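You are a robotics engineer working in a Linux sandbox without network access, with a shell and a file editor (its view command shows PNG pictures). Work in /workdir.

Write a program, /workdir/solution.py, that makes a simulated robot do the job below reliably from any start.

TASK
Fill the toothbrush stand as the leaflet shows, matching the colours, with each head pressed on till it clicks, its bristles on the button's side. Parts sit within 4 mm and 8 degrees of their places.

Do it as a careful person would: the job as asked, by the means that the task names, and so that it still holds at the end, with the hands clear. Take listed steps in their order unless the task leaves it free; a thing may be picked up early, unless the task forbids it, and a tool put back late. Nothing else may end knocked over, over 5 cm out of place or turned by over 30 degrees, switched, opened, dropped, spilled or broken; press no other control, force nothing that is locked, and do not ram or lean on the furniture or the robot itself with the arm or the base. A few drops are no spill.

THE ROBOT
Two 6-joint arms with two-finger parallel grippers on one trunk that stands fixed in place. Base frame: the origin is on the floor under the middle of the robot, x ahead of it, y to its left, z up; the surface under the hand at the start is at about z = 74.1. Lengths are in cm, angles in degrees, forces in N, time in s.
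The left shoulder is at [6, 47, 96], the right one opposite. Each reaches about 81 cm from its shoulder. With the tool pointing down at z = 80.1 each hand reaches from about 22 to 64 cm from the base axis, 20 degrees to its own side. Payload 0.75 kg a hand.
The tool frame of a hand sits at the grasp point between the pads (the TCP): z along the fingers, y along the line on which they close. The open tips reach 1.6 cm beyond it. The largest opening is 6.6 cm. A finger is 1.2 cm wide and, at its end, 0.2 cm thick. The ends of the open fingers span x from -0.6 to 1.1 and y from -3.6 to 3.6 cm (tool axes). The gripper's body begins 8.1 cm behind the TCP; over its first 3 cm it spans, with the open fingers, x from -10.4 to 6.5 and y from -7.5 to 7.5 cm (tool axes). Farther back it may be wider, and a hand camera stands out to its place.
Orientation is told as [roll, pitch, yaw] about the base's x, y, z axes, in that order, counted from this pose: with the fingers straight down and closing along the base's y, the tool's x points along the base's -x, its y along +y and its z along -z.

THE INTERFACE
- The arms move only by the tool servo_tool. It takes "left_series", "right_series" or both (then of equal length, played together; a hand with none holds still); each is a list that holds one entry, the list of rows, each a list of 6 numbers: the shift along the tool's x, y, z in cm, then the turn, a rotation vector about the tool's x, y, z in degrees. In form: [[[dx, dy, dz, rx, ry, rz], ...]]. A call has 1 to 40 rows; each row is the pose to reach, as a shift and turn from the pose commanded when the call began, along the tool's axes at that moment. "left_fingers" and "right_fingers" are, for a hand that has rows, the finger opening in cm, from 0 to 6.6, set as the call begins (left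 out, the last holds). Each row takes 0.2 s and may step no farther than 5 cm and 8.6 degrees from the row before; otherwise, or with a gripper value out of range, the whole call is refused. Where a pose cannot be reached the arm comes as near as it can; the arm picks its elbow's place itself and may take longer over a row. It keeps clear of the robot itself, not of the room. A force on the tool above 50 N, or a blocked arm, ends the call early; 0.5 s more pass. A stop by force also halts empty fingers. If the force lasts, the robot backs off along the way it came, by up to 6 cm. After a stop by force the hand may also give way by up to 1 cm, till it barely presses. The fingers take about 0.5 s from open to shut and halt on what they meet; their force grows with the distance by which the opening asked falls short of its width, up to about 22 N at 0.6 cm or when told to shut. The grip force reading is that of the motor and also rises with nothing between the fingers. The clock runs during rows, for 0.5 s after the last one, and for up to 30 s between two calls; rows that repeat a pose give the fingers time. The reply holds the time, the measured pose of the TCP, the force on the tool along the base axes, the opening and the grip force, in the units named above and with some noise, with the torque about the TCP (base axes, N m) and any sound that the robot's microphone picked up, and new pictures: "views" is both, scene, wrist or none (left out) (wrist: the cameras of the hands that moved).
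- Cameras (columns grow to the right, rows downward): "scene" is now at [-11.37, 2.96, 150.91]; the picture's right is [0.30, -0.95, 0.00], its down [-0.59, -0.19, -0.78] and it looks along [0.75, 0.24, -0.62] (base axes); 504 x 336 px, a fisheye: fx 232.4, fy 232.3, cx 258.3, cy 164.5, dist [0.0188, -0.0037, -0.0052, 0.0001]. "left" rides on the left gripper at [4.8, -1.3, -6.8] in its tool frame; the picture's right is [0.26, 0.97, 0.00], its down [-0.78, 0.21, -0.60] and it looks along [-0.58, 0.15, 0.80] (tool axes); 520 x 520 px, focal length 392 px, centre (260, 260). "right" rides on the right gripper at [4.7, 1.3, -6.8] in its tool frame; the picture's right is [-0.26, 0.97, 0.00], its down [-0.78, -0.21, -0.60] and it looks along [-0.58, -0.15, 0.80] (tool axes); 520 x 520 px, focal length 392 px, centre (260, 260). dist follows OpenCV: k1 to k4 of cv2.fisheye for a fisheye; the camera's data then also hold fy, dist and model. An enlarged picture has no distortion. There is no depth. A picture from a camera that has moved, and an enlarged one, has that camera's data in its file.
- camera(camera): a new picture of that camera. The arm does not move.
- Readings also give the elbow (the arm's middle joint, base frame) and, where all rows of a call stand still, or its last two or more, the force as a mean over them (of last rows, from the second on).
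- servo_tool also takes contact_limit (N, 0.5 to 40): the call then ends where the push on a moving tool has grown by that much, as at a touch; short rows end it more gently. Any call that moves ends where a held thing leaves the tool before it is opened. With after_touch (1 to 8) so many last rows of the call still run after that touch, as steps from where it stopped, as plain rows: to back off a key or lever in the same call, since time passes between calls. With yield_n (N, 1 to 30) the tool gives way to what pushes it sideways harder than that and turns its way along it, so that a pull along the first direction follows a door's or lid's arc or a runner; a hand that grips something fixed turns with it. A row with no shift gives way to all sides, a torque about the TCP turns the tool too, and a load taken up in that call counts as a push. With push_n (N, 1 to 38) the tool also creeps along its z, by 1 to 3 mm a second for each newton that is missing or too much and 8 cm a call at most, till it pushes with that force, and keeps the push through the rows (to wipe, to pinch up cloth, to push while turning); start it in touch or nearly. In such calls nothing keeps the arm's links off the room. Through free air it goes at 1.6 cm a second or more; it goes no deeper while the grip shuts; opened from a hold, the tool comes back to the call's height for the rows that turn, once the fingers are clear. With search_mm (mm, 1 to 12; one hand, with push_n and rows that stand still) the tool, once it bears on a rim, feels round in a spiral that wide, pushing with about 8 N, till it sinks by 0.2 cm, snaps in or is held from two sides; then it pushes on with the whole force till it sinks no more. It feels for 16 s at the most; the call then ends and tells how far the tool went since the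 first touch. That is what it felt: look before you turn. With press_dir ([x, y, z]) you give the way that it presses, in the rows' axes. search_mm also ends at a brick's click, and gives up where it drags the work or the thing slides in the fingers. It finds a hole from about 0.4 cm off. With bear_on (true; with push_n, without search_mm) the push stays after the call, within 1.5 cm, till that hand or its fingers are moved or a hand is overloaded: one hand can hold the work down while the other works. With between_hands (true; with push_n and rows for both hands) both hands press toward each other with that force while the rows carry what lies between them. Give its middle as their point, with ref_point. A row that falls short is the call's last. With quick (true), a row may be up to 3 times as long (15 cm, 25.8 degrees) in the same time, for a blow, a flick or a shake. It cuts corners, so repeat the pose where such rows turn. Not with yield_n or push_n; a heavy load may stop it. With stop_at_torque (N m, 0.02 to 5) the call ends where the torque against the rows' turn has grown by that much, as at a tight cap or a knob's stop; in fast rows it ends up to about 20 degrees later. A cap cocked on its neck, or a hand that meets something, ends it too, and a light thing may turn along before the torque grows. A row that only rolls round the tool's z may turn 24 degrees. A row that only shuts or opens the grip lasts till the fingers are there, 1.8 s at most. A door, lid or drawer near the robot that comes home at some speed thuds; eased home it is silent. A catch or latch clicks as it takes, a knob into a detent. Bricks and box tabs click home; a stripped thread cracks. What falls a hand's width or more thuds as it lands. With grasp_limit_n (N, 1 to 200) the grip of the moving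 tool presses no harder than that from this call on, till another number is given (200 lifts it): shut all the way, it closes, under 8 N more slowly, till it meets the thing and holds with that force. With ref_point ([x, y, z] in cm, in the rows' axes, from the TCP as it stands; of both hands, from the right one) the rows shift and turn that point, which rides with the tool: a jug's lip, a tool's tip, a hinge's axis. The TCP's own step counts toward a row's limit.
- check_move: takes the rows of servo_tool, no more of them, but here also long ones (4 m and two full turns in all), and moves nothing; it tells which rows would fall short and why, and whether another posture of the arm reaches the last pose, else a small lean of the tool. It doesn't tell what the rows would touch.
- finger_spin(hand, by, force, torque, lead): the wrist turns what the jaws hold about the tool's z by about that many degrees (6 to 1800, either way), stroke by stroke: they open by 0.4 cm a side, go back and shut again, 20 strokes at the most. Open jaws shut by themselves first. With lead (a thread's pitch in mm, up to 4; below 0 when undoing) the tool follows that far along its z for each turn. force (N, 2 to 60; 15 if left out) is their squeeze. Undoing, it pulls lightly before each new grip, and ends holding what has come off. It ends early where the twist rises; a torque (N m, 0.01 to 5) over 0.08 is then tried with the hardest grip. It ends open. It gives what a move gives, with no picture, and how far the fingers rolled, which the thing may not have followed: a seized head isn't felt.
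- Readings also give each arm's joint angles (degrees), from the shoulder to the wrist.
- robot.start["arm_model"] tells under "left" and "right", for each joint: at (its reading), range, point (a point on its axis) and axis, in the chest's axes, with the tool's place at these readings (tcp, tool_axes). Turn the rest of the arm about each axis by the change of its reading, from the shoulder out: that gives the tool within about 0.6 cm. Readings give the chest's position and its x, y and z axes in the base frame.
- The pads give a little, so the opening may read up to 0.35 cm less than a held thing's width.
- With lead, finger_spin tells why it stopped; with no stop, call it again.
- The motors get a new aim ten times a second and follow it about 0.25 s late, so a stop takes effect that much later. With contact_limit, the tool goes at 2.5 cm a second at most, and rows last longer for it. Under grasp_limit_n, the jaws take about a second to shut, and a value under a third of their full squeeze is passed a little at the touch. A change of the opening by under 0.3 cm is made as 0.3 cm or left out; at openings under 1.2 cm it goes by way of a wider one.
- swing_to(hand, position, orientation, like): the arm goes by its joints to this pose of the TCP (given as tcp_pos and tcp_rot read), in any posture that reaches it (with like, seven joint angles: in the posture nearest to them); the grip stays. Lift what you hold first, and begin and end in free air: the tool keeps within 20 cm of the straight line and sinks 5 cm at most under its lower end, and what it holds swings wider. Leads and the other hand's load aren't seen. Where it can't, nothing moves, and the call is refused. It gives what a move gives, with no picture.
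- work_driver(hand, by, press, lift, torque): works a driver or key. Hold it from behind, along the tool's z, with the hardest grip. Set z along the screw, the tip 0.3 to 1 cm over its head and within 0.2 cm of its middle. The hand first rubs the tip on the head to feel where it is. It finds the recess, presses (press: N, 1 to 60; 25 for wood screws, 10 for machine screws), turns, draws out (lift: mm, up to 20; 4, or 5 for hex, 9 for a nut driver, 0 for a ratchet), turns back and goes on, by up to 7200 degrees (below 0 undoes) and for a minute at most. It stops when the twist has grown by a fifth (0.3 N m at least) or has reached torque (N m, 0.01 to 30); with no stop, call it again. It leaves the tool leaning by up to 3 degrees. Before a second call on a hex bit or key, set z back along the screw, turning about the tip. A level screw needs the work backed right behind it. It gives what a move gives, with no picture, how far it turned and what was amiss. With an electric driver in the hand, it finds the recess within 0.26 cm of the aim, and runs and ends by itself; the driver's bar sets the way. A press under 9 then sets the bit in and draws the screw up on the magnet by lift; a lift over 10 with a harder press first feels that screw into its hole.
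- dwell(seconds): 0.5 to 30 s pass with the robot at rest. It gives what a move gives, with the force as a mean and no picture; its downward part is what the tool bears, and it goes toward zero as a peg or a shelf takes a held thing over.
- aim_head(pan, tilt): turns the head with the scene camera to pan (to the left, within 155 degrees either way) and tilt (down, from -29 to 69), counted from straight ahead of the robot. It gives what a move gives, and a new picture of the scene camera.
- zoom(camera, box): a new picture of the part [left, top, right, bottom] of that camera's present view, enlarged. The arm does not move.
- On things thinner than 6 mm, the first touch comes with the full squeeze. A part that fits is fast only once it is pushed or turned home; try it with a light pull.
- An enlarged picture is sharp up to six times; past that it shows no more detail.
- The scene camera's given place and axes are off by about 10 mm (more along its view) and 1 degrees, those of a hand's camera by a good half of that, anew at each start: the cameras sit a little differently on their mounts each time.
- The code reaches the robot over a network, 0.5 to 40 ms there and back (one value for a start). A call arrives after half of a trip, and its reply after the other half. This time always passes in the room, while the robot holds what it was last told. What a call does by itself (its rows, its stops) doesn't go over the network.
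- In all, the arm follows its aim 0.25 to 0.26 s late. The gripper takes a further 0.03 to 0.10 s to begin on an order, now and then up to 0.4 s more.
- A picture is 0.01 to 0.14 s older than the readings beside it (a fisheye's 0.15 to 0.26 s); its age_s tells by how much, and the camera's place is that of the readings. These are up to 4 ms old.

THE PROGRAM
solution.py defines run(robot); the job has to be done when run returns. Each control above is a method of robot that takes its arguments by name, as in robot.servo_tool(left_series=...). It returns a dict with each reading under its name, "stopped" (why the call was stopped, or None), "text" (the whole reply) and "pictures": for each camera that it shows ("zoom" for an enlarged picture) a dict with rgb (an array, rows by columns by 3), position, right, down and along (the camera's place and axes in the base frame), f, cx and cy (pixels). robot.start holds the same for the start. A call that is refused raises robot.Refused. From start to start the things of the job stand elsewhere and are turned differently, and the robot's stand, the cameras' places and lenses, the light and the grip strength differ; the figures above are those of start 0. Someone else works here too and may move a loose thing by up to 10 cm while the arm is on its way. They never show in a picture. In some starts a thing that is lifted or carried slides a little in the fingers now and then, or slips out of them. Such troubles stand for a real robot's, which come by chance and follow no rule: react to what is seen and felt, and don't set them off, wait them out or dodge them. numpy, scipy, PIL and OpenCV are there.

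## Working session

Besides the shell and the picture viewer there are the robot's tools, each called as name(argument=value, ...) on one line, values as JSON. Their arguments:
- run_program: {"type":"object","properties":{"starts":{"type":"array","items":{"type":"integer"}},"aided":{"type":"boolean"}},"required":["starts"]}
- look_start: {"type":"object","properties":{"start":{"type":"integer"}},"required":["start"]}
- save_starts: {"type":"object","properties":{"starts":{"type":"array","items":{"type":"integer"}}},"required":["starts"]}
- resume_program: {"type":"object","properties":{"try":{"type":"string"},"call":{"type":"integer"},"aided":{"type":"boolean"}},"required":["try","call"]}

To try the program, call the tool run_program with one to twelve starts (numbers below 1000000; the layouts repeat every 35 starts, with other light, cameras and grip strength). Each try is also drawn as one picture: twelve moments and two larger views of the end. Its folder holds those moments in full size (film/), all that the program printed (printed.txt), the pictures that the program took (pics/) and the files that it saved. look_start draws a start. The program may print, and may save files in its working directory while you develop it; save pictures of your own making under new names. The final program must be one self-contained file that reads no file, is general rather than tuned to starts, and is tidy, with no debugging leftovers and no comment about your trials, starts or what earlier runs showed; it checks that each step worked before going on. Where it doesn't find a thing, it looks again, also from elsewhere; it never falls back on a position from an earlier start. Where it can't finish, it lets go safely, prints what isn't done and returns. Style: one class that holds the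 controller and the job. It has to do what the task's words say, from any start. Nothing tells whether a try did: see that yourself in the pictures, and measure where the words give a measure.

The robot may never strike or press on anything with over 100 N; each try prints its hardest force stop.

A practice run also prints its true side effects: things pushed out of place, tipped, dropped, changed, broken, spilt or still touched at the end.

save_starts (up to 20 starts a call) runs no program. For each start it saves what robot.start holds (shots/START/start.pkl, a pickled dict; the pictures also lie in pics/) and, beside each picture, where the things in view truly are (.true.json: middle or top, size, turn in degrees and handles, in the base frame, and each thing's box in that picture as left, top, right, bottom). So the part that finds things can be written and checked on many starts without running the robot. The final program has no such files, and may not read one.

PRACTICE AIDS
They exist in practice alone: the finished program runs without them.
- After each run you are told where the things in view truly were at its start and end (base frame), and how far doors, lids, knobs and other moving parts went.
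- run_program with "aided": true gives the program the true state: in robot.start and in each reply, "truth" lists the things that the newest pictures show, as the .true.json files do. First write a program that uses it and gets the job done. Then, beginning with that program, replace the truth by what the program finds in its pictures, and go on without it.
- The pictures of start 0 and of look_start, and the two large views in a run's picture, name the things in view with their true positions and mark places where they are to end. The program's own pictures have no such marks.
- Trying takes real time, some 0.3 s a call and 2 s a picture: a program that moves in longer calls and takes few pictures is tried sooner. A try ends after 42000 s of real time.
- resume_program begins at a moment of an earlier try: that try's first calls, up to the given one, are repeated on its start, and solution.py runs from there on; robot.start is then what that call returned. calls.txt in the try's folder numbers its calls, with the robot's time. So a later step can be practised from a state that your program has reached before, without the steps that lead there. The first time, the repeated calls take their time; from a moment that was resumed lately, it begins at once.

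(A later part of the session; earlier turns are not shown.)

run_program(starts=[630,632,633,634,636,637,638,640,641,643,644,646])

```text
start 630: the program ran to its end; ended at 1091 s after 653 calls; force stops 0; side effects: none; picture: runs/037_start630/film.png
truly, at the start (base frame, cm): blue toothbrush handle middle [44.9, -21.7, 82.4], turned -96.0 degrees; brush head cover middle [35.4, 33.7, 79.8], turned 146.0 degrees; pink toothbrush handle middle [48.6, 16.0, 82.4], turned -96.0 degrees; pink marker ring middle [34.8, -16.2, 75.4], turned 46.0 degrees; brush head cover middle [55.3, -22.9, 78.9], turned -6.0 degrees; green toothbrush handle middle [45.4, -16.6, 82.4], turned -96.0 degrees; green marker ring middle [30.9, 7.7, 75.4], turned 138.0 degrees; brush head cover middle [59.1, 22.6, 78.9], turned -144.0 degrees; yellow toothbrush handle middle [49.2, 21.1, 82.4], turned -96.0 degrees; yellow marker ring middle [32.9, 11.9, 75.4], turned -63.0 degrees; brush head cover middle [24.4, -13.4, 78.9], turned -162.0 degrees; mint toothpaste tube middle [33.8, 39.2, 80.5], turned -11.0 degrees; dental floss dispenser middle [27.4, -33.7, 77.4], turned 51.0 degrees; sand timer middle [59.4, 36.9, 78.1], turned 92.0 degrees; tooth mug middle [40.2, -37.6, 78.3], turned -32.0 degrees; new brush head middle [34.9, 17.4, 78.4], turned -96.0 degrees
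truly, at the end (base frame, cm): blue toothbrush handle middle [41.8, 10.0, 82.9], turned -95.0 degrees; blue marker ring middle [30.7, 16.1, 74.5], turned -164.0 degrees; brush head cover middle [35.5, 33.7, 79.8], turned 146.0 degrees; pink toothbrush handle middle [41.1, 3.6, 82.9], turned -96.0 degrees; pink marker ring middle [41.1, 3.6, 88.0], turned -65.0 degrees; brush head cover middle [55.3, -22.9, 78.9], turned -6.0 degrees; green toothbrush handle middle [40.4, -2.8, 82.9], turned -96.0 degrees; green marker ring middle [40.4, -2.8, 88.0], turned 132.0 degrees; brush head cover middle [59.1, 22.6, 78.9], turned -144.0 degrees; yellow toothbrush handle middle [39.7, -9.3, 82.9], turned -96.0 degrees; yellow marker ring middle [39.7, -9.2, 88.0], turned -69.0 degrees; brush head cover middle [24.4, -13.4, 78.9], turned -162.0 degrees; mint toothpaste tube middle [47.7, 9.3, 81.9], turned 85.0 degrees; dental floss dispenser middle [47.1, 3.0, 77.9], turned -4.0 degrees; sand timer middle [46.3, -3.4, 79.5], turned 44.0 degrees; tooth mug middle [45.7, -9.9, 79.2], turned -69.0 degrees
Trying again: no place within reach for the blue ring.
Trying again: no place within reach for the blue ring.
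Trying again: no place within reach for the blue ring.
Trying again: no place within reach for the blue ring.
Trying again: no place within reach for the blue ring.
Trying again: no place within reach for the blue ring.
Not done: the left hand does not get clear; the ring for hole 1 is not in its place; the head for hole 2 is not in its place; the head for hole 3 is not in its place; the head for hole 1 is not in its place; the head for hole 4 is not in its place; the cover for hole 2 is not in its place; the cover for hole 3 is not in its place; the cover for hole 1 is not in its place; the cover for hole 4 is not in its place.

start 632: the program ran to its end; ended at 2050 s after 1295 calls; force stops 0; side effects: none; picture: runs/037_start632/film.png
truly, at the start (base frame, cm): blue toothbrush handle middle [54.7, -28.5, 82.2], turned -82.0 degrees; blue marker ring middle [36.3, -1.4, 75.0], turned 151.0 degrees; brush head cover middle [58.8, -7.1, 78.7], turned 98.0 degrees; pink toothbrush handle middle [49.6, 9.5, 82.2], turned -82.0 degrees; brush head cover middle [33.7, -33.1, 78.7], turned -3.0 degrees; green toothbrush handle middle [54.0, -23.3, 82.2], turned -82.0 degrees; green marker ring middle [47.3, -24.0, 75.0], turned 87.0 degrees; brush head cover middle [31.4, -14.0, 78.7], turned -24.0 degrees; yellow toothbrush handle middle [48.9, 14.7, 82.2], turned -82.0 degrees; brush head cover middle [32.0, -21.9, 78.7], turned 163.0 degrees; mint toothpaste tube middle [50.1, 28.2, 81.2], turned -47.0 degrees; dental floss dispenser middle [66.2, -30.7, 76.2], turned 114.0 degrees; sand timer middle [56.9, 4.1, 77.8], turned -174.0 degrees; tooth mug middle [37.2, -41.2, 78.0], turned -113.0 degrees; new brush head middle [36.0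, 7.7, 78.1], turned -82.0 degrees; new brush head middle [35.3, 12.9, 78.1], turned -82.0 degrees
truly, at the end (base frame, cm): blue toothbrush handle middle [44.2, 2.3, 82.8], turned -84.0 degrees; blue marker ring middle [44.2, 2.4, 88.0], turned 168.0 degrees; brush head cover middle [45.0, -4.2, 91.1], turned 78.0 degrees; pink toothbrush handle middle [45.0, -4.3, 82.8], turned -81.0 degrees; pink marker ring middle [45.1, -4.3, 88.0], turned 58.0 degrees; brush head cover middle [46.9, -17.5, 91.1], turned 6.0 degrees; green toothbrush handle middle [46.0, -10.9, 82.8], turned -83.0 degrees; green marker ring middle [46.1, -10.9, 88.0], turned 8.0 degrees; brush head cover middle [44.2, 2.4, 91.1], turned -10.0 degrees; yellow toothbrush handle middle [46.9, -17.5, 82.8], turned -86.0 degrees; yellow marker ring middle [47.0, -17.5, 88.0], turned -161.0 degrees; brush head cover middle [46.0, -10.9, 91.1], turned -164.0 degrees; mint toothpaste tube middle [50.3, 3.0, 81.7], turned 95.0 degrees; dental floss dispenser middle [51.1, -3.5, 77.5], turned 130.0 degrees; sand timer middle [52.1, -10.1, 79.2], turned 117.0 degrees; tooth mug middle [53.0, -16.8, 79.0], turned 119.0 degrees
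The stand is filled.

start 633: the program ran to its end; ended at 1746 s after 1141 calls; force stops 0; side effects: none; picture: runs/037_start633/film.png
truly, at the start (base frame, cm): blue toothbrush handle middle [56.1, -31.0, 81.9], turned -79.0 degrees; blue marker ring middle [35.8, -4.3, 75.1], turned 36.0 degrees; brush head cover middle [29.0, -12.2, 78.5], turned 69.0 degrees; pink toothbrush handle middle [48.7, 7.7, 81.9], turned -79.0 degrees; pink marker ring middle [38.5, 8.9, 75.1], turned -3.0 degrees; brush head cover middle [35.4, -41.5, 78.5], turned 169.0 degrees; green toothbrush handle middle [55.1, -25.8, 81.9], turned -79.0 degrees; green marker ring middle [35.4, 0.6, 75.1], turned -136.0 degrees; brush head cover middle [30.7, 22.3, 79.3], turned 74.0 degrees; yellow toothbrush handle middle [47.7, 12.9, 81.9], turned -79.0 degrees; yellow marker ring middle [38.7, -24.3, 75.1], turned 160.0 degrees; brush head cover middle [54.8, -44.7, 79.3], turned -44.0 degrees; mint toothpaste tube middle [62.8, 21.9, 80.0], turned -112.0 degrees; dental floss dispenser middle [51.7, -38.6, 77.0], turned -166.0 degrees; sand timer middle [26.2, 11.1, 77.7], turned -174.0 degrees; tooth mug middle [47.7, -46.7, 78.3], turned 78.0 degrees
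truly, at the end (base frame, cm): blue toothbrush handle middle [44.1, -1.0, 82.4], turned -80.0 degrees; blue marker ring middle [44.1, -1.0, 87.3], turned 29.0 degrees; brush head cover middle [45.3, -7.0, 90.1], turned 17.0 degrees; pink toothbrush handle middle [45.3, -7.1, 82.4], turned -81.0 degrees; pink marker ring middle [45.2, -7.0, 87.3], turned 51.0 degrees; brush head cover middle [46.6, -13.2, 90.1], turned -110.0 degrees; green toothbrush handle middle [46.5, -13.2, 82.4], turned -81.0 degrees; green marker ring middle [46.5, -13.1, 87.3], turned -142.0 degrees; brush head cover middle [47.7, -19.3, 90.1], turned 19.0 degrees; yellow toothbrush handle middle [47.7, -19.3, 82.4], turned -79.0 degrees; yellow marker ring middle [47.7, -19.3, 87.3], turned -140.0 degrees; brush head cover middle [44.2, -1.0, 90.1], turned -23.0 degrees; mint toothpaste tube middle [49.8, 0.1, 81.4], turned -79.0 degrees; dental floss dispenser middle [51.0, -6.0, 77.5], turned -111.0 degrees; sand timer middle [52.2, -12.0, 79.1], turned 156.0 degrees; tooth mug middle [53.3, -18.2, 78.8], turned 28.0 degrees
The stand is filled.

start 634: the program ran to its end; ended at 1952 s after 1263 calls; force stops 0; side effects: none; picture: runs/037_start634/film.png
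truly, at the start (base frame, cm): blue toothbrush handle middle [48.7, -27.8, 81.7], turned -96.0 degrees; blue marker ring middle [44.7, 13.6, 74.5], turned 30.0 degrees; brush head cover middle [28.2, 5.9, 78.1], turned -5.0 degrees; pink toothbrush handle middle [52.4, 11.0, 81.7], turned -96.0 degrees; pink marker ring middle [36.8, 8.3, 74.5], turned -115.0 degrees; brush head cover middle [57.5, -34.5, 78.1], turned 120.0 degrees; green toothbrush handle middle [49.2, -22.6, 81.7], turned -96.0 degrees; green marker ring middle [35.4, 3.4, 74.5], turned -59.0 degrees; brush head cover middle [67.3, 27.7, 78.1], turned 154.0 degrees; yellow toothbrush handle middle [53.0, 16.3, 81.7], turned -96.0 degrees; yellow marker ring middle [39.5, 1.3, 74.5], turned -113.0 degrees; brush head cover middle [58.1, -6.0, 78.1], turned -125.0 degrees; mint toothpaste tube middle [62.4, 14.6, 79.8], turned -15.0 degrees; dental floss dispenser middle [27.9, -24.5, 75.6], turned -47.0 degrees; sand timer middle [48.8, 26.0, 78.1], turned -24.0 degrees; tooth mug middle [35.5, -39.2, 77.9], turned -8.0 degrees
truly, at the end (base frame, cm): blue toothbrush handle middle [45.4, 4.7, 82.2], turned -95.0 degrees; blue marker ring middle [45.4, 4.7, 87.4], turned 102.0 degrees; brush head cover middle [44.9, -1.8, 90.5], turned -46.0 degrees; pink toothbrush handle middle [44.9, -1.8, 82.2], turned -96.0 degrees; brush head cover middle [44.1, -8.5, 90.5], turned 180.0 degrees; green toothbrush handle middle [44.1, -8.5, 82.2], turned -96.0 degrees; green marker ring middle [44.1, -8.5, 87.4], turned -92.0 degrees; brush head cover middle [45.4, 4.7, 90.5], turned 130.0 degrees; yellow toothbrush handle middle [43.6, -15.0, 82.2], turned -97.0 degrees; yellow marker ring middle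 [43.6, -15.1, 87.4], turned -90.0 degrees; brush head cover middle [43.6, -15.0, 90.5], turned -150.0 degrees; mint toothpaste tube middle [51.5, 4.1, 81.1], turned 85.0 degrees; dental floss dispenser middle [51.0, -2.4, 77.0], turned -23.0 degrees; sand timer middle [50.3, -9.1, 78.6], turned 29.0 degrees; tooth mug middle [49.6, -15.6, 78.4], turned -66.0 degrees; new brush head middle [44.7, -1.8, 91.4], turned -96.0 degrees
The stand is filled.

start 636: the program ran to its end; ended at 1872 s after 1206 calls; force stops 0; side effects: none; picture: runs/037_start636/film.png
truly, at the start (base frame, cm): blue toothbrush handle middle [57.2, -12.3, 82.0], turned -79.0 degrees; blue marker ring middle [35.1, 12.5, 75.4], turned 50.0 degrees; brush head cover middle [59.2, 36.3, 78.7], turned -89.0 degrees; pink toothbrush handle middle [49.2, 27.3, 82.0], turned -79.0 degrees; pink marker ring middle [48.8, -7.1, 75.4], turned -37.0 degrees; brush head cover middle [74.0, -15.5, 78.7], turned -73.0 degrees; green toothbrush handle middle [56.1, -7.0, 82.0], turned -79.0 degrees; green marker ring middle [39.5, 25.5, 75.4], turned 178.0 degrees; brush head cover middle [48.3, 44.1, 79.5], turned -152.0 degrees; yellow toothbrush handle middle [48.2, 32.6, 82.0], turned -79.0 degrees; yellow marker ring middle [38.7, 7.7, 75.4], turned -114.0 degrees; brush head cover middle [34.4, -6.2, 78.7], turned -72.0 degrees; mint toothpaste tube middle [42.4, 39.2, 81.1], turned 105.0 degrees; dental floss dispenser middle [38.4, -23.3, 75.8], turned -82.0 degrees; sand timer middle [29.7, 8.9, 77.9], turned 69.0 degrees; tooth mug middle [50.3, -22.7, 78.5], turned 103.0 degrees
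truly, at the end (base frame, cm): blue toothbrush handle middle [44.7, 17.9, 82.5], turned -78.0 degrees; blue marker ring middle [44.7, 17.9, 87.3], turned 64.0 degrees; brush head cover middle [47.1, 5.8, 90.2], turned -150.0 degrees; pink toothbrush handle middle [45.9, 11.9, 82.5], turned -79.0 degrees; pink marker ring middle [45.8, 11.9, 87.3], turned -117.0 degrees; brush head cover middle [48.3, -0.1, 90.2], turned -43.0 degrees; green toothbrush handle middle [47.2, 5.9, 82.5], turned -78.0 degrees; brush head cover middle [44.8, 17.8, 90.2], turned -180.0 degrees; yellow toothbrush handle middle [48.3, -0.1, 82.5], turned -78.0 degrees; brush head cover middle [45.9, 11.8, 90.2], turned -64.0 degrees; mint toothpaste tube middle [50.2, 19.1, 81.5], turned 108.0 degrees; dental floss dispenser middle [51.4, 12.9, 77.7], turned -136.0 degrees; sand timer middle [52.6, 7.0, 79.2], turned 78.0 degrees; tooth mug middle [53.9, 1.0, 79.0], turned 76.0 degrees; new brush head middle [45.8, 11.9, 91.1], turned -78.0 degrees; new brush head middle [47.1, 5.8, 91.1], turned -77.0 degrees
The stand is filled.

start 637: the program ran to its end; ended at 1796 s after 1171 calls; force stops 0; side effects: none; picture: runs/037_start637/film.png
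truly, at the start (base frame, cm): blue toothbrush handle middle [42.4, -39.6, 83.0], turned -103.0 degrees; blue marker ring middle [35.9, -9.5, 75.7], turned -19.0 degrees; brush head cover middle [37.0, 12.7, 80.3], turned -118.0 degrees; pink toothbrush handle middle [50.6, -2.3, 83.0], turned -103.0 degrees; brush head cover middle [22.1, -32.4, 79.4], turned 154.0 degrees; green toothbrush handle middle [43.5, -34.5, 83.0], turned -103.0 degrees; brush head cover middle [63.0, 14.5, 79.4], turned -166.0 degrees; yellow toothbrush handle middle [51.8, 2.7, 83.0], turned -103.0 degrees; brush head cover middle [32.2, -38.4, 80.3], turned -4.0 degrees; mint toothpaste tube middle [29.9, 7.6, 81.0], turned -119.0 degrees; dental floss dispenser middle [24.8, -18.7, 76.9], turned -139.0 degrees; sand timer middle [31.6, 0.5, 78.5], turned 171.0 degrees; tooth mug middle [53.4, -44.8, 78.3], turned 175.0 degrees; new brush head middle [36.8, 0.7, 78.8], turned -103.0 degrees; new brush head middle [37.9, 5.8, 78.8], turned -103.0 degrees; new brush head middle [29.6, -31.4, 78.8], turned -103.0 degrees
truly, at the end (base frame, cm): blue toothbrush handle middle [42.9, -7.3, 83.5], turned -102.0 degrees; blue marker ring middle [42.9, -7.3, 88.8], turned 15.0 degrees; brush head cover middle [38.5, -26.6, 91.8], turned -146.0 degrees; pink toothbrush handle middle [41.4, -13.7, 83.5], turned -102.0 degrees; brush head cover middle [41.3, -13.7, 91.8], turned -157.0 degrees; green toothbrush handle middle [40.0, -20.3, 83.5], turned -102.0 degrees; green marker ring middle [40.0, -20.4, 88.8], turned 88.0 degrees; brush head cover middle [42.9, -7.3, 91.8], turned 162.0 degrees; yellow toothbrush handle middle [38.5, -26.7, 83.5], turned -103.0 degrees; yellow marker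 ring middle [38.5, -26.8, 88.8], turned 27.0 degrees; brush head cover middle [40.1, -20.3, 91.8], turned 27.0 degrees; mint toothpaste tube middle [48.9, -8.6, 82.5], turned -102.0 degrees; dental floss dispenser middle [47.5, -15.0, 78.3], turned -151.0 degrees; sand timer middle [46.0, -21.6, 80.0], turned 133.0 degrees; tooth mug middle [44.5, -28.1, 79.7], turned 77.0 degrees; new brush head middle [41.3, -13.6, 92.8], turned -103.0 degrees
The stand is filled.

start 638: the program ran to its end; ended at 1984 s after 1227 calls; force stops 0; side effects: none; picture: runs/037_start638/film.png
truly, at the start (base frame, cm): blue toothbrush handle middle [50.9, -21.3, 82.7], turned -87.0 degrees; brush head cover middle [39.4, 28.1, 79.9], turned -146.0 degrees; pink toothbrush handle middle [49.2, 19.0, 82.7], turned -87.0 degrees; pink marker ring middle [42.2, -19.5, 75.2], turned 112.0 degrees; brush head cover middle [28.3, 3.8, 79.0], turned -24.0 degrees; green toothbrush handle middle [50.7, -15.9, 82.7], turned -87.0 degrees; green marker ring middle [35.7, 11.0, 75.2], turned -87.0 degrees; brush head cover middle [27.8, 22.3, 79.0], turned -46.0 degrees; yellow toothbrush handle middle [48.9, 24.5, 82.7], turned -87.0 degrees; yellow marker ring middle [37.8, -12.2, 75.2], turned -115.0 degrees; brush head cover middle [37.1, -33.5, 79.9], turned 121.0 degrees; mint toothpaste tube middle [49.8, 37.7, 81.6], turned -29.0 degrees; dental floss dispenser middle [50.4, -33.3, 77.3], turned 180.0 degrees; sand timer middle [56.1, 21.5, 78.2], turned -134.0 degrees; tooth mug middle [66.5, -24.8, 77.9], turned 116.0 degrees; new brush head middle [35.0, 18.4, 78.4], turned -87.0 degrees
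truly, at the end (base frame, cm): blue toothbrush handle middle [43.0, 11.7, 83.2], turned -86.0 degrees; blue marker ring middle [42.9, 11.6, 88.7], turned 161.0 degrees; brush head cover middle [43.1, 11.7, 91.9], turned -156.0 degrees; pink toothbrush handle middle [43.3, 4.8, 83.2], turned -87.0 degrees; pink marker ring middle [43.3, 4.8, 88.7], turned 41.0 degrees; brush head cover middle [43.3, 4.9, 91.9], turned 29.0 degrees; green toothbrush handle middle [43.6, -2.1, 83.2], turned -89.0 degrees; green marker ring middle [43.6, -2.0, 88.7], turned -86.0 degrees; brush head cover middle [43.5, -2.0, 91.9], turned -83.0 degrees; yellow toothbrush handle middle [43.9, -9.1, 83.2], turned -86.0 degrees; yellow marker ring middle [43.9, -9.2, 88.7], turned -96.0 degrees; brush head cover middle [44.0, -9.1, 91.9], turned 153.0 degrees; mint toothpaste tube middle [49.3, 12.0, 82.2], turned 92.0 degrees; dental floss dispenser middle [49.7, 5.1, 77.8], turned -179.0 degrees; sand timer middle [49.8, -1.8, 79.6], turned -58.0 degrees; tooth mug middle [50.2, -8.8, 79.3], turned 71.0 degrees
The stand is filled.

start 640: the program ran to its end; ended at 1840 s after 1202 calls; force stops 0; side effects: none; picture: runs/037_start640/film.png
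truly, at the start (base frame, cm): blue toothbrush handle middle [48.6, -26.7, 82.6], turned -93.0 degrees; blue marker ring middle [34.8, 1.9, 75.7], turned -8.0 degrees; brush head cover middle [50.4, 33.4, 80.0], turned 136.0 degrees; pink toothbrush handle middle [50.9, 13.5, 82.6], turned -93.0 degrees; pink marker ring middle [34.5, -6.5, 75.7], turned 18.0 degrees; brush head cover middle [51.5, -34.9, 80.0], turned 147.0 degrees; green toothbrush handle middle [48.9, -21.3, 82.6], turned -93.0 degrees; green marker ring middle [43.9, 17.0, 75.7], turned 130.0 degrees; brush head cover middle [28.6, 10.8, 79.2], turned -66.0 degrees; yellow toothbrush handle middle [51.2, 19.0, 82.6], turned -93.0 degrees; yellow marker ring middle [39.6, -19.2, 75.7], turned -149.0 degrees; brush head cover middle [58.2, -32.1, 79.2], turned -76.0 degrees; mint toothpaste tube middle [44.1, 33.2, 81.6], turned 152.0 degrees; dental floss dispenser middle [55.8, -21.7, 76.8], turned 179.0 degrees; sand timer middle [57.6, 12.9, 78.4], turned -14.0 degrees; tooth mug middle [27.6, -30.8, 78.1], turned 145.0 degrees
truly, at the end (base frame, cm): blue toothbrush handle middle [44.2, 5.9, 83.1], turned -93.0 degrees; blue marker ring middle [44.2, 5.9, 88.1], turned 5.0 degrees; brush head cover middle [44.3, 6.0, 91.1], turned 113.0 degrees; pink toothbrush handle middle [43.8, -0.4, 83.1], turned -95.0 degrees; pink marker ring middle [43.8, -0.5, 88.1], turned 29.0 degrees; brush head cover middle [43.5, -6.6, 91.1], turned -160.0 degrees; green toothbrush handle middle [43.5, -6.6, 83.1], turned -93.0 degrees; brush head cover middle [43.8, -0.4, 91.1], turned -159.0 degrees; yellow toothbrush handle middle [43.1, -13.0, 83.1], turned -94.0 degrees; yellow marker ring middle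 [43.1, -13.0, 88.1], turned 136.0 degrees; brush head cover middle [43.2, -12.9, 91.1], turned -49.0 degrees; mint toothpaste tube middle [50.1, 5.7, 82.1], turned 87.0 degrees; dental floss dispenser middle [49.7, -0.7, 78.1], turned 81.0 degrees; sand timer middle [49.3, -7.0, 79.7], turned -3.0 degrees; tooth mug middle [49.0, -13.4, 79.5], turned 65.0 degrees; new brush head middle [43.7, -0.4, 92.0], turned -94.0 degrees
The stand is filled.

start 641: the program ran to its end; ended at 1943 s after 1257 calls; force stops 0; side effects: none; picture: runs/037_start641/film.png
truly, at the start (base frame, cm): blue toothbrush handle middle [57.6, -11.5, 80.9], turned -76.0 degrees; blue marker ring middle [40.1, 24.4, 74.4], turned -44.0 degrees; brush head cover middle [33.4, 39.7, 78.5], turned -133.0 degrees; pink toothbrush handle middle [47.7, 26.8, 80.9], turned -76.0 degrees; pink marker ring middle [42.0, -5.7, 74.4], turned 114.0 degrees; brush head cover middle [66.7, -13.5, 74.4], turned 104.0 degrees; green toothbrush handle middle [56.2, -6.3, 80.9], turned -76.0 degrees; green marker ring middle [51.2, -11.0, 74.4], turned -112.0 degrees; brush head cover middle [28.9, 9.9, 77.6], turned 131.0 degrees; yellow toothbrush handle middle [46.4, 31.9, 80.9], turned -76.0 degrees; yellow marker ring middle [48.6, -8.2, 74.4], turned 19.0 degrees; brush head cover middle [30.8, -1.2, 77.6], turned -65.0 degrees; mint toothpaste tube middle [23.6, 33.0, 79.1], turned -94.0 degrees; dental floss dispenser middle [43.7, -24.5, 76.2], turned -126.0 degrees; sand timer middle [44.0, 35.9, 77.7], turned -9.0 degrees; tooth mug middle [54.2, -26.0, 77.5], turned -121.0 degrees
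truly, at the end (base frame, cm): blue toothbrush handle middle [43.9, 17.3, 81.3], turned -76.0 degrees; blue marker ring middle [44.0, 17.4, 86.0], turned 0.0 degrees; brush head cover middle [44.0, 17.3, 88.8], turned -159.0 degrees; pink toothbrush handle middle [45.4, 11.6, 81.3], turned -76.0 degrees; pink marker ring middle [45.4, 11.5, 86.0], turned 99.0 degrees; brush head cover middle [48.4, 0.2, 88.8], turned 162.0 degrees; green toothbrush handle middle [46.8, 5.9, 81.3], turned -76.0 degrees; brush head cover middle [45.5, 11.6, 88.8], turned 135.0 degrees; yellow toothbrush handle middle [48.4, 0.1, 81.3], turned -75.0 degrees; brush head cover middle [46.9, 5.9, 88.8], turned -78.0 degrees; mint toothpaste tube middle [49.2, 18.6, 80.4], turned 103.0 degrees; dental floss dispenser middle [50.7, 13.0, 76.7], turned 74.0 degrees; sand timer middle [52.1, 7.2, 78.2], turned -10.0 degrees; tooth mug middle [53.6, 1.4, 78.0], turned -140.0 degrees; new brush head middle [45.3, 11.5, 89.6], turned -75.0 degrees; new brush head middle [43.8, 17.3, 89.6], turned -76.0 degrees
Trying again: the green ring is not where it was.
The stand is filled.

start 643: the program ran to its end; ended at 1803 s after 1216 calls; force stops 0; side effects: none; picture: runs/037_start643/film.png
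truly, at the start (base frame, cm): blue toothbrush handle middle [50.0, -26.1, 81.8], turned -91.0 degrees; blue marker ring middle [47.2, 14.6, 75.0], turned -89.0 degrees; brush head cover middle [28.3, 14.1, 78.4], turned 110.0 degrees; pink toothbrush handle middle [50.7, 12.6, 81.8], turned -91.0 degrees; pink marker ring middle [36.8, -7.2, 75.0], turned -91.0 degrees; brush head cover middle [34.6, -36.1, 79.3], turned -19.0 degrees; green toothbrush handle middle [50.1, -20.9, 81.8], turned -91.0 degrees; brush head cover middle [27.7, -3.5, 78.4], turned 137.0 degrees; yellow toothbrush handle middle [50.8, 17.9, 81.8], turned -91.0 degrees; yellow marker ring middle [40.5, -21.9, 75.0], turned -106.0 degrees; brush head cover middle [30.7, -14.6, 78.4], turned -62.0 degrees; mint toothpaste tube middle [40.4, 23.3, 80.8], turned -45.0 degrees; dental floss dispenser middle [28.9, -26.5, 76.0], turned 124.0 degrees; sand timer middle [50.0, 34.2, 77.6], turned 175.0 degrees; tooth mug middle [56.1, -35.2, 77.8], turned 48.0 degrees; new brush head middle [36.8, 12.9, 77.9], turned -91.0 degrees
truly, at the end (base frame, cm): blue toothbrush handle middle [44.3, 5.4, 82.3], turned -91.0 degrees; blue marker ring middle [44.3, 5.3, 87.3], turned -43.0 degrees; brush head cover middle [44.0, -7.1, 90.2], turned 85.0 degrees; pink toothbrush handle middle [44.2, -0.8, 82.3], turned -90.0 degrees; pink marker ring middle [44.2, -0.8, 87.3], turned -76.0 degrees; brush head cover middle [43.9, -13.3, 90.2], turned 1.0 degrees; green toothbrush handle middle [44.1, -7.1, 82.3], turned -91.0 degrees; green marker ring middle [44.1, -7.1, 87.3], turned -178.0 degrees; brush head cover middle [44.3, -0.8, 90.2], turned 153.0 degrees; yellow toothbrush handle middle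 [44.0, -13.4, 82.3], turned -88.0 degrees; yellow marker ring middle [44.0, -13.4, 87.3], turned 167.0 degrees; brush head cover middle [44.2, 5.4, 90.2], turned -34.0 degrees; mint toothpaste tube middle [50.2, 5.4, 81.3], turned -97.0 degrees; dental floss dispenser middle [49.9, -1.0, 77.4], turned 89.0 degrees; sand timer middle [49.8, -7.2, 79.0], turned -143.0 degrees; tooth mug middle [49.8, -13.7, 78.7], turned 14.0 degrees
The stand is filled.

start 644: the program ran to its end; ended at 2070 s after 1377 calls; force stops 0; side effects: none; picture: runs/037_start644/film.png
truly, at the start (base frame, cm): blue toothbrush handle middle [54.0, -15.6, 81.6], turned -87.0 degrees; blue marker ring middle [41.3, 21.8, 74.4], turned -125.0 degrees; brush head cover middle [35.4, 32.3, 78.9], turned 38.0 degrees; pink toothbrush handle middle [51.7, 22.4, 81.6], turned -87.0 degrees; pink marker ring middle [48.7, -13.8, 74.4], turned -108.0 degrees; brush head cover middle [42.2, -20.6, 78.9], turned 128.0 degrees; green toothbrush handle middle [53.7, -10.4, 81.6], turned -87.0 degrees; green marker ring middle [38.8, 7.3, 74.4], turned 148.0 degrees; brush head cover middle [40.7, 31.9, 78.9], turned -119.0 degrees; yellow toothbrush handle middle [51.4, 27.6, 81.6], turned -87.0 degrees; yellow marker ring middle [40.4, 12.7, 74.4], turned 6.0 degrees; brush head cover middle [29.9, 0.5, 78.1], turned -100.0 degrees; mint toothpaste tube middle [60.1, 30.0, 79.8], turned -121.0 degrees; dental floss dispenser middle [42.4, -28.5, 76.4], turned -138.0 degrees; sand timer middle [29.4, 9.1, 77.3], turned -77.0 degrees; tooth mug middle [52.0, -29.6, 77.8], turned -74.0 degrees
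truly, at the end (base frame, cm): blue toothbrush handle middle [45.7, 15.5, 82.2], turned -84.0 degrees; blue marker ring middle [45.7, 15.5, 87.5], turned -161.0 degrees; brush head cover middle [46.2, 8.8, 90.5], turned 17.0 degrees; pink toothbrush handle middle [46.1, 8.8, 82.2], turned -86.0 degrees; pink marker ring middle [46.2, 8.8, 87.5], turned 146.0 degrees; brush head cover middle [46.6, 2.3, 90.5], turned 177.0 degrees; green toothbrush handle middle [46.5, 2.2, 82.2], turned -86.0 degrees; green marker ring middle [46.5, 2.3, 87.5], turned 151.0 degrees; brush head cover middle [47.0, -4.4, 90.5], turned 2.0 degrees; yellow toothbrush handle middle [46.9, -4.4, 82.2], turned -86.0 degrees; yellow marker ring middle [46.8, -4.4, 87.5], turned -64.0 degrees; brush head cover middle [45.8, 15.5, 90.5], turned -81.0 degrees; mint toothpaste tube middle [51.8, 15.9, 81.1], turned -84.0 degrees; dental floss dispenser middle [52.3, 9.2, 76.9], turned -52.0 degrees; sand timer middle [52.6, 2.6, 78.6], turned -46.0 degrees; tooth mug middle [53.1, -4.2, 78.4], turned 170.0 degrees
Trying again: the left arm stopped early (stopped in row 7 (left hand): the held thing left the tool; the commanded pose is now the measured one).
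Trying again: the yellow handle is turned another way.
Trying again: the head has slid in the fingers.
The stand is filled.

start 646: the program ran to its end; ended at 1614 s after 1082 calls; force stops 0; side effects: none; picture: runs/037_start646/film.png
truly, at the start (base frame, cm): blue toothbrush handle middle [47.6, -24.9, 82.6], turned -103.0 degrees; blue marker ring middle [32.5, -8.7, 75.4], turned 70.0 degrees; brush head cover middle [44.3, 28.4, 80.1], turned -19.0 degrees; pink toothbrush handle middle [56.0, 11.9, 82.6], turned -103.0 degrees; pink marker ring middle [36.2, -13.6, 75.9], turned -176.0 degrees; brush head cover middle [57.8, -11.6, 79.2], turned -141.0 degrees; green toothbrush handle middle [48.8, -19.9, 82.6], turned -103.0 degrees; green marker ring middle [49.6, 14.7, 75.9], turned 26.0 degrees; brush head cover middle [52.9, 31.3, 80.1], turned 137.0 degrees; yellow toothbrush handle middle [57.2, 16.9, 82.6], turned -103.0 degrees; yellow marker ring middle [36.6, -1.4, 75.9], turned 117.0 degrees; brush head cover middle [38.6, -25.2, 80.1], turned 64.0 degrees; mint toothpaste tube middle [62.2, 27.5, 81.6], turned 157.0 degrees; dental floss dispenser middle [56.5, -39.5, 76.9], turned 42.0 degrees; sand timer middle [36.3, 29.2, 78.4], turned 163.0 degrees; tooth mug middle [36.7, -39.1, 78.6], turned 50.0 degrees
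truly, at the end (base frame, cm): blue toothbrush handle middle [48.4, 6.4, 83.1], turned -100.0 degrees; blue marker ring middle [48.4, 6.4, 87.9], turned 177.0 degrees; brush head cover middle [48.4, 6.5, 90.8], turned -52.0 degrees; pink toothbrush handle middle [47.1, 0.3, 83.1], turned -103.0 degrees; pink marker ring middle [47.1, 0.2, 87.9], turned -159.0 degrees; brush head cover middle [47.1, 0.2, 90.8], turned -176.0 degrees; green toothbrush handle middle [45.7, -5.6, 83.1], turned -104.0 degrees; brush head cover middle [44.4, -11.5, 90.8], turned -140.0 degrees; yellow toothbrush handle middle [44.4, -11.6, 83.1], turned -102.0 degrees; yellow marker ring middle [44.3, -11.6, 87.9], turned 148.0 degrees; brush head cover middle [45.7, -5.6, 90.8], turned 83.0 degrees; mint toothpaste tube middle [54.0, 5.1, 82.1], turned -104.0 degrees; dental floss dispenser middle [52.6, -0.9, 78.2], turned 75.0 degrees; sand timer middle [51.2, -6.8, 79.8], turned 42.0 degrees; tooth mug middle [49.8, -12.9, 79.5], turned 14.0 degrees; new brush head middle [47.0, 0.3, 91.7], turned -104.0 degrees
The stand is filled.
```

View /workdir/runs/037_start630/film.png

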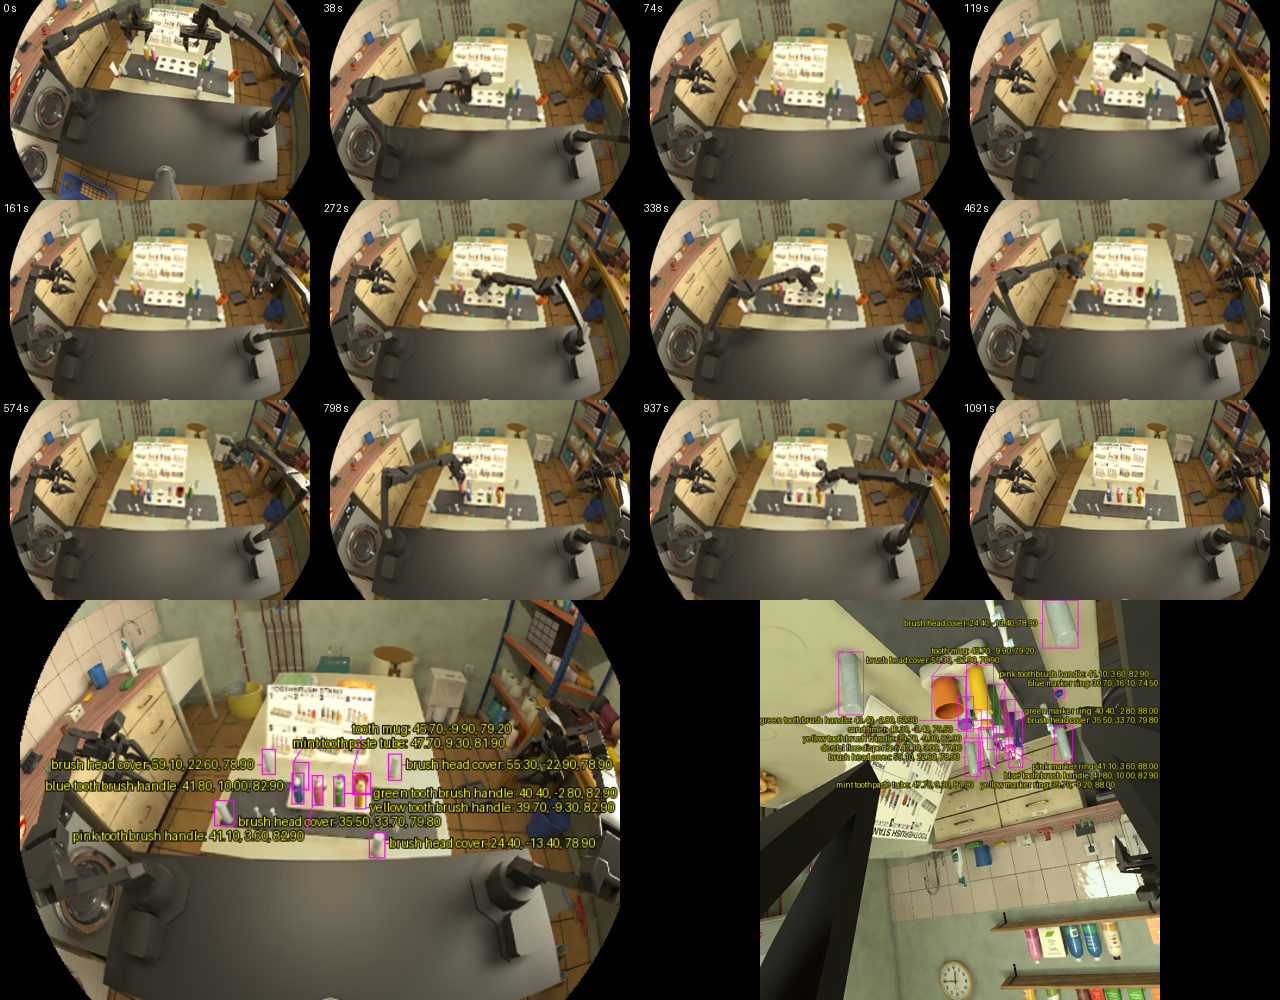

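```bash
cd /workdir; tail -75 runs/037_start630/calls.txt | cut -c1-60 | awk '{printf "%s | ", $0} NR%4==0{print ""}'; echo; sed -n 1299,1467p main.py
```

```text
579 968.7 s zoom | 580 968.8 s zoom | 581 970.8 s servo_tool | 582 970.9 s zoom | 
583 970.9 s zoom | 584 971.0 s zoom | 585 972.9 s servo_tool | 586 975.4 s servo_tool | 
587 977.7 s servo_tool | 588 979.3 s servo_tool | 589 979.3 s zoom | 590 979.4 s zoom | 
591 979.4 s zoom | 592 986.0 s servo_tool | 593 991.8 s servo_tool | 594 991.8 s zoom | 
595 991.9 s zoom | 596 991.9 s zoom | 597 995.1 s servo_tool | 598 999.1 s servo_tool | 
599 999.1 s zoom | 600 999.2 s zoom | 601 999.2 s zoom | 602 1001.3 s servo_tool | 
603 1003.0 s servo_tool | 604 1004.8 s servo_tool | 605 1006.5 s servo_tool | 606 1008.1 s servo_tool | 
607 1010.4 s servo_tool | 608 1010.4 s zoom | 609 1010.5 s zoom | 610 1010.6 s zoom | 
611 1016.4 s servo_tool | 612 1021.7 s servo_tool | 613 1023.2 s servo_tool | 614 1023.3 s zoom | 
615 1023.3 s zoom | 616 1023.5 s zoom | 617 1023.7 s zoom | 618 1023.8 s zoom | 
619 1024.0 s zoom | 620 1024.2 s zoom | 621 1024.3 s zoom | 622 1024.5 s zoom | 
623 1024.8 s camera | 624 1024.8 s camera | 625 1034.2 s servo_tool | 626 1039.8 s servo_tool | 
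627 1039.8 s zoom | 628 1039.9 s zoom | 629 1039.9 s zoom | 630 1042.4 s servo_tool | 
631 1042.4 s zoom | 632 1042.5 s zoom | 633 1042.5 s zoom | 634 1044.2 s servo_tool | 
635 1047.1 s servo_tool | 636 1049.5 s servo_tool | 637 1051.0 s servo_tool | 638 1051.1 s zoom | 
639 1051.1 s zoom | 640 1051.2 s zoom | 641 1052.7 s dwell | 642 1059.0 s servo_tool | 
643 1060.1 s dwell | 644 1061.2 s dwell | 645 1062.4 s dwell | 646 1063.5 s dwell | 
647 1072.5 s servo_tool | 648 1073.8 s servo_tool | 649 1078.8 s servo_tool | 650 1079.5 s swing_to | 
651 1084.5 s servo_tool | 652 1089.2 s servo_tool | 653 1090.8 s servo_tool | 
    # ------------------------------------------------------------------------ planning

    def seated(self, hole, kind=None):
        """The parts, of that kind if one is given, that sit in or over a hole."""
        return [p for p in self.parts if p.done and p.hole == hole and kind in (None, p.kind)]

    def seat(self, kind, hole):
        """Where a kind of part belongs at a hole, and how far it has to be let down to get there."""
        if kind in SEATS:
            height, top = self.size * np.array(SEATS[kind])
            return Record(pose=self.seated(hole, 'handle')[0].pose @ shift(0, 0, height), depth=top - height, hole=hole)
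        pose = self.stand @ shift(self.size * np.r_[HOLES[hole, :2], -HOLE_DEPTH])
        return Record(pose=pose, depth=self.size * HOLE_DEPTH, hole=hole)

    def free_spots(self, part):
        """Places on the mat where a part can be stood for a while; one that lies may also be laid there, or turned."""
        border, others = part.shape.radius / self.size + 1, self.screens + self.pegs + self.part_solids([part])
        cells = grid(*(np.arange(low + border, high - border) for low, high in self.mat.T), [-STAND_HEIGHT])
        room = gap(others, self.on_stand(cells) + [[0.5 * UP], [2 * UP]], 9).min(0)
        inside = self.size * np.abs(cells[:, None, :2] - self.mat).min((1, 2))

        def spread_out(room, count):
            while room.max() > 1.3 and count:
                cell, count = cells[room.argmax()], count - 1
                room[norm(cells - cell, axis=1) < 5.5] = 0
                yield self.stand @ shift(self.size * cell)

        poses = list(spread_out(room - part.shape.radius, 24))
        if not self.stands(part):
            lying = lowered(part.shape, turn(Z, HEADINGS[::3]) @ turn(Y, 90) @ shift(0, 0, -part.shape.height / 2))
            spots = spread_out(np.minimum(room, inside + 1) - part.shape.radius, 4)
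            lying = [pose for spot in spots for pose in spot @ lying]
            lying += list(shift(self.middle(part)) @ turn(Z, HEADINGS[3::3]) @ shift(-self.middle(part)) @ part.pose)
            poses += [pose for pose in lying if gap(others, apply(pose, part.shape.faces.at), 2).min() > 1.2
                      and abs(gap(self.ground, apply(pose, part.shape.corners), 1).min()) < 0.3]
        return [Record(pose=pose, depth=0.0, hole=None, left=0.0) for pose in poses]

    def stands(self, part):
        return angle_between(part.pose[:3, 2], UP) < 50

    def middle(self, part):
        return apply(part.pose, UP * part.shape.height / 2)

    def opening_for(self, part):
        return min(self.size * GRIPS[part.kind][0], WIDEST)

    def grips(self, part):
        """Poses of the tool against a part, by style, tilt and heading, and what speaks against each.

        A part that has held the job up twice may also be taken between the very tips, at an end or in the middle.
        """
        styles = usual = np.array(GRIPS[part.kind][2])
        if part.searches > 1 and part.kind in TIP_GRIPS:
            styles = np.vstack([usual, grid(np.linspace(0.7, TIP_GRIPS[part.kind], 3), [0.3], [1.15])])
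        tilts = np.arange(0, 80, 7.5) if self.stands(part) else np.r_[-120:-44:15, 22.5:160:7.5]
        variation = 2.9 * part.failures % 7.5
        rank, tilt, heading = np.meshgrid(np.arange(len(styles)), tilts + variation, HEADINGS, indexing='ij')
        tips, pad_x, pad_z = np.moveaxis(styles[rank], -1, 0)
        poses = turn(Z, heading) @ turn(Y, 180 - tilt) @ shift(-pad_x, 0, -pad_z)
        poses = shift(0, 0, self.size * tips - apply(poses, grid(TIP_SPAN, [0], [FINGERTIP]))[..., Z].min(-1)) @ poses
        body = hand_balls(0)[FINGER_BALLS:]
        room = (gap(part.shape.solids, apply(poses, body[:, :3]), body[:, 3] + 1) - body[:, 3]).min(-1)
        front_to_back = np.abs(np.sin(np.radians(heading))) > 0.75
        on_button = (part.kind == 'handle') & front_to_back & ((tips > 7) | (np.abs(tilt) < 30))
        drawback = 0.3 * rank + 4 * (rank >= len(usual)) + ((np.abs(tilt) - 35) / 50) ** 2 + (tilt < 0)
        drawback += 0.5 * (part.kind == 'tube') * front_to_back
        return poses, np.where((room < 0.3) | on_button, np.inf, drawback)

    def way_out(self, part, grip):
        """How far the tool has to back off from a grip for its fingers to be clear of the part."""
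        tip, way = apply(grip, FINGERTIP * UP), -grip[..., :3, 2]
        by_top = (part.shape.height + 0.6 - tip[..., Z]) / way[..., Z].clip(0.01)
        by_side = (part.shape.radius + 0.6 + norm(tip[..., :2], axis=-1)) / norm(way[..., :2], axis=-1).clip(0.01)
        return np.minimum(by_top, by_side) + 1.5

    def effort(self, arm, part, place, grips, least_room=0.25, opening=None):
        """How awkward it is to take or leave a part at a place with each grip; infinite where it can't be done."""
        tools = (place.pose @ grips).reshape(-1, 4, 4)
        back = self.way_out(part, grips).ravel()
        path = [tools @ shift(0, 0, -share * back) for share in (0, 0.5, 1)]
        path += [shift(share * (place.depth + LIFT) * UP) @ tools for share in (0.5, 1)]
        joints = self.joints_for(arm, np.stack(path, 1))
        slack, effort = joint_room(joints).min(1), np.full(len(tools), np.inf)
        joints, reached = joints[slack > 0], slack > 0
        if reached.any():
            balls = hand_balls(opening or self.opening_for(part))
            beneath = [p for p in self.seated(place.hole) if p is not part]
            firm = self.ground + self.pegs + self.screens[:1]
            firm += [s for p in beneath for s in placed(p.shape.solids, p.pose)]
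            loose = TRUNK + self.screens[1:] + self.arm_solids(self.other(arm)) + self.part_solids([part, *beneath])
            room = np.min([self.clearance(arm, joints, balls, loose, 2.0),
                           self.clearance(arm, joints, balls[FINGER_BALLS:], firm, 2.0),
                           8 * self.clearance(arm, joints, balls[:FINGER_BALLS], firm, 0.25)], (0, 2))
            cramp = 1.5 * ramp(slack[reached], 16, 0) ** 2 + 0.5 * ((joints[:, 0, [3, 5]] / 100) ** 2).sum(1)
            effort[reached] = np.where(room > least_room, cramp + 4 * ramp(room, 1.8, 0.25) ** 3, np.inf)
        return effort.reshape(grips.shape[:-2])

    def place_of(self, part):
        """The place that a part is in, with the depth from which it has to be drawn."""
        return Record(pose=part.pose, depth=part.place.depth, hole=part.place.hole)

    def pick_costs(self, part):
        """What it costs to take a part from where it is, by arm and grip."""
        grips, drawback = self.grips(part)
        return np.array([drawback + self.effort(arm, part, self.place_of(part), grips) for arm in self.arms])

    def plan(self, part, seat=None, away_from=None):
        """The first move on the easiest way of a part to its seat, or else to a spot away from some points.

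        Gives the arm, its grip, the cost of the whole way and the places where the part may be set
        down, each with the cost that is left from there for each heading of the part.
        """
        grips, drawback = self.grips(part)
        places = self.free_spots(part)
        for place in places:
            aside = away_from is not None and norm(away_from - place.pose[:3, 3], axis=1).min() > 14
            place.left = np.full(len(HEADINGS), 0.0 if aside else np.inf)
        if seat:
            seat.left = np.where(HEADINGS % KEYED.get(part.kind, 15) == 0, 0, np.inf)
            places.append(seat)
        if not places:
            return Record(cost=np.inf)
        efforts = np.array([[self.effort(arm, part, place, grips) for arm in self.arms] for place in places])
        efforts = np.stack([np.roll(efforts, -n, -1).reshape(len(places), -1) for n in range(len(HEADINGS))], 1)
        drawback, left = np.tile(drawback.ravel(), 2), np.array([place.left for place in places])
        on_mat = np.array([place.hole is None for place in places])
        for _ in range(4):
            in_hand = (efforts + left[..., None]).min((0, 1))
            left[on_mat] = np.minimum(left, REGRIP + (efforts + drawback + in_hand).min(2))[on_mat]
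        for place, costs in zip(places, left):
            place.left = costs
        total = in_hand + self.pick_costs(part).ravel()
        grips = grips.reshape(-1, 4, 4)
        arm, grip = divmod(total.argmin(), len(grips))
        return Record(cost=total.min(), part=part, arm=self.arms[arm], grip=grips[grip], places=places, roll=None)

    def cost_if(self, part, seat, changes):
        """What a part's way to its seat would cost if some parts had other poses, or were gone."""
        before = [(other, other.pose) for other, _ in changes]
        for other, pose in changes:
            other.pose = pose
        cost = self.plan(part, seat).cost
        for other, pose in before:
            other.pose = pose
        return cost

    def plan_roll(self, part, seat):
        """The easiest way to roll a lying part aside, between the fingertips, to where it can be taken."""
        across, opening = unit(np.cross(UP, part.pose[:3, 2])), 2 * part.shape.radius - 0.2
        heading, tilt = grid(bearing(across) + np.array([-90, 90]), (0, -10, 10)).T
        tips = shift(self.middle(part) + 0.6 * part.shape.radius * UP) @ turn(Z, heading) @ turn(Y, 180 - tilt)
        grips = inv(part.pose) @ tips @ shift(-FINGERTIP * UP)
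        efforts = np.array([self.effort(arm, part, self.place_of(part), grips, 0.05, opening) for arm in self.arms])
        ways = np.outer((-1.8, 1.8), across)
        costs = [self.cost_if(part, seat, [(part, shift(way) @ part.pose)]) for way in ways]
        arm, grip = np.unravel_index(efforts.argmin(), efforts.shape)
        return Record(cost=efforts.min() + min(costs), part=part, arm=self.arms[arm], grip=grips[grip], opening=opening,
                      roll=ways[np.argmin(costs)])

    def destination(self, arm, places):
        """The best of the places for the part as it now lies in the fingers, turned to its best heading."""
        grips = turn(Z, HEADINGS) @ inv(arm.hold)
        costs = np.array([place.left + self.effort(arm, arm.load, place, grips) for place in places])
        if not np.isfinite(costs.min()):
            raise RuntimeError(f'no place within reach for the {arm.load.name}')
        n, heading = np.unravel_index(costs.argmin(), costs.shape)
        place, heading = places[n], HEADINGS[heading]
        return Record(pose=place.pose @ turn(Z, heading), heading=heading, depth=place.depth, hole=place.hole)
```

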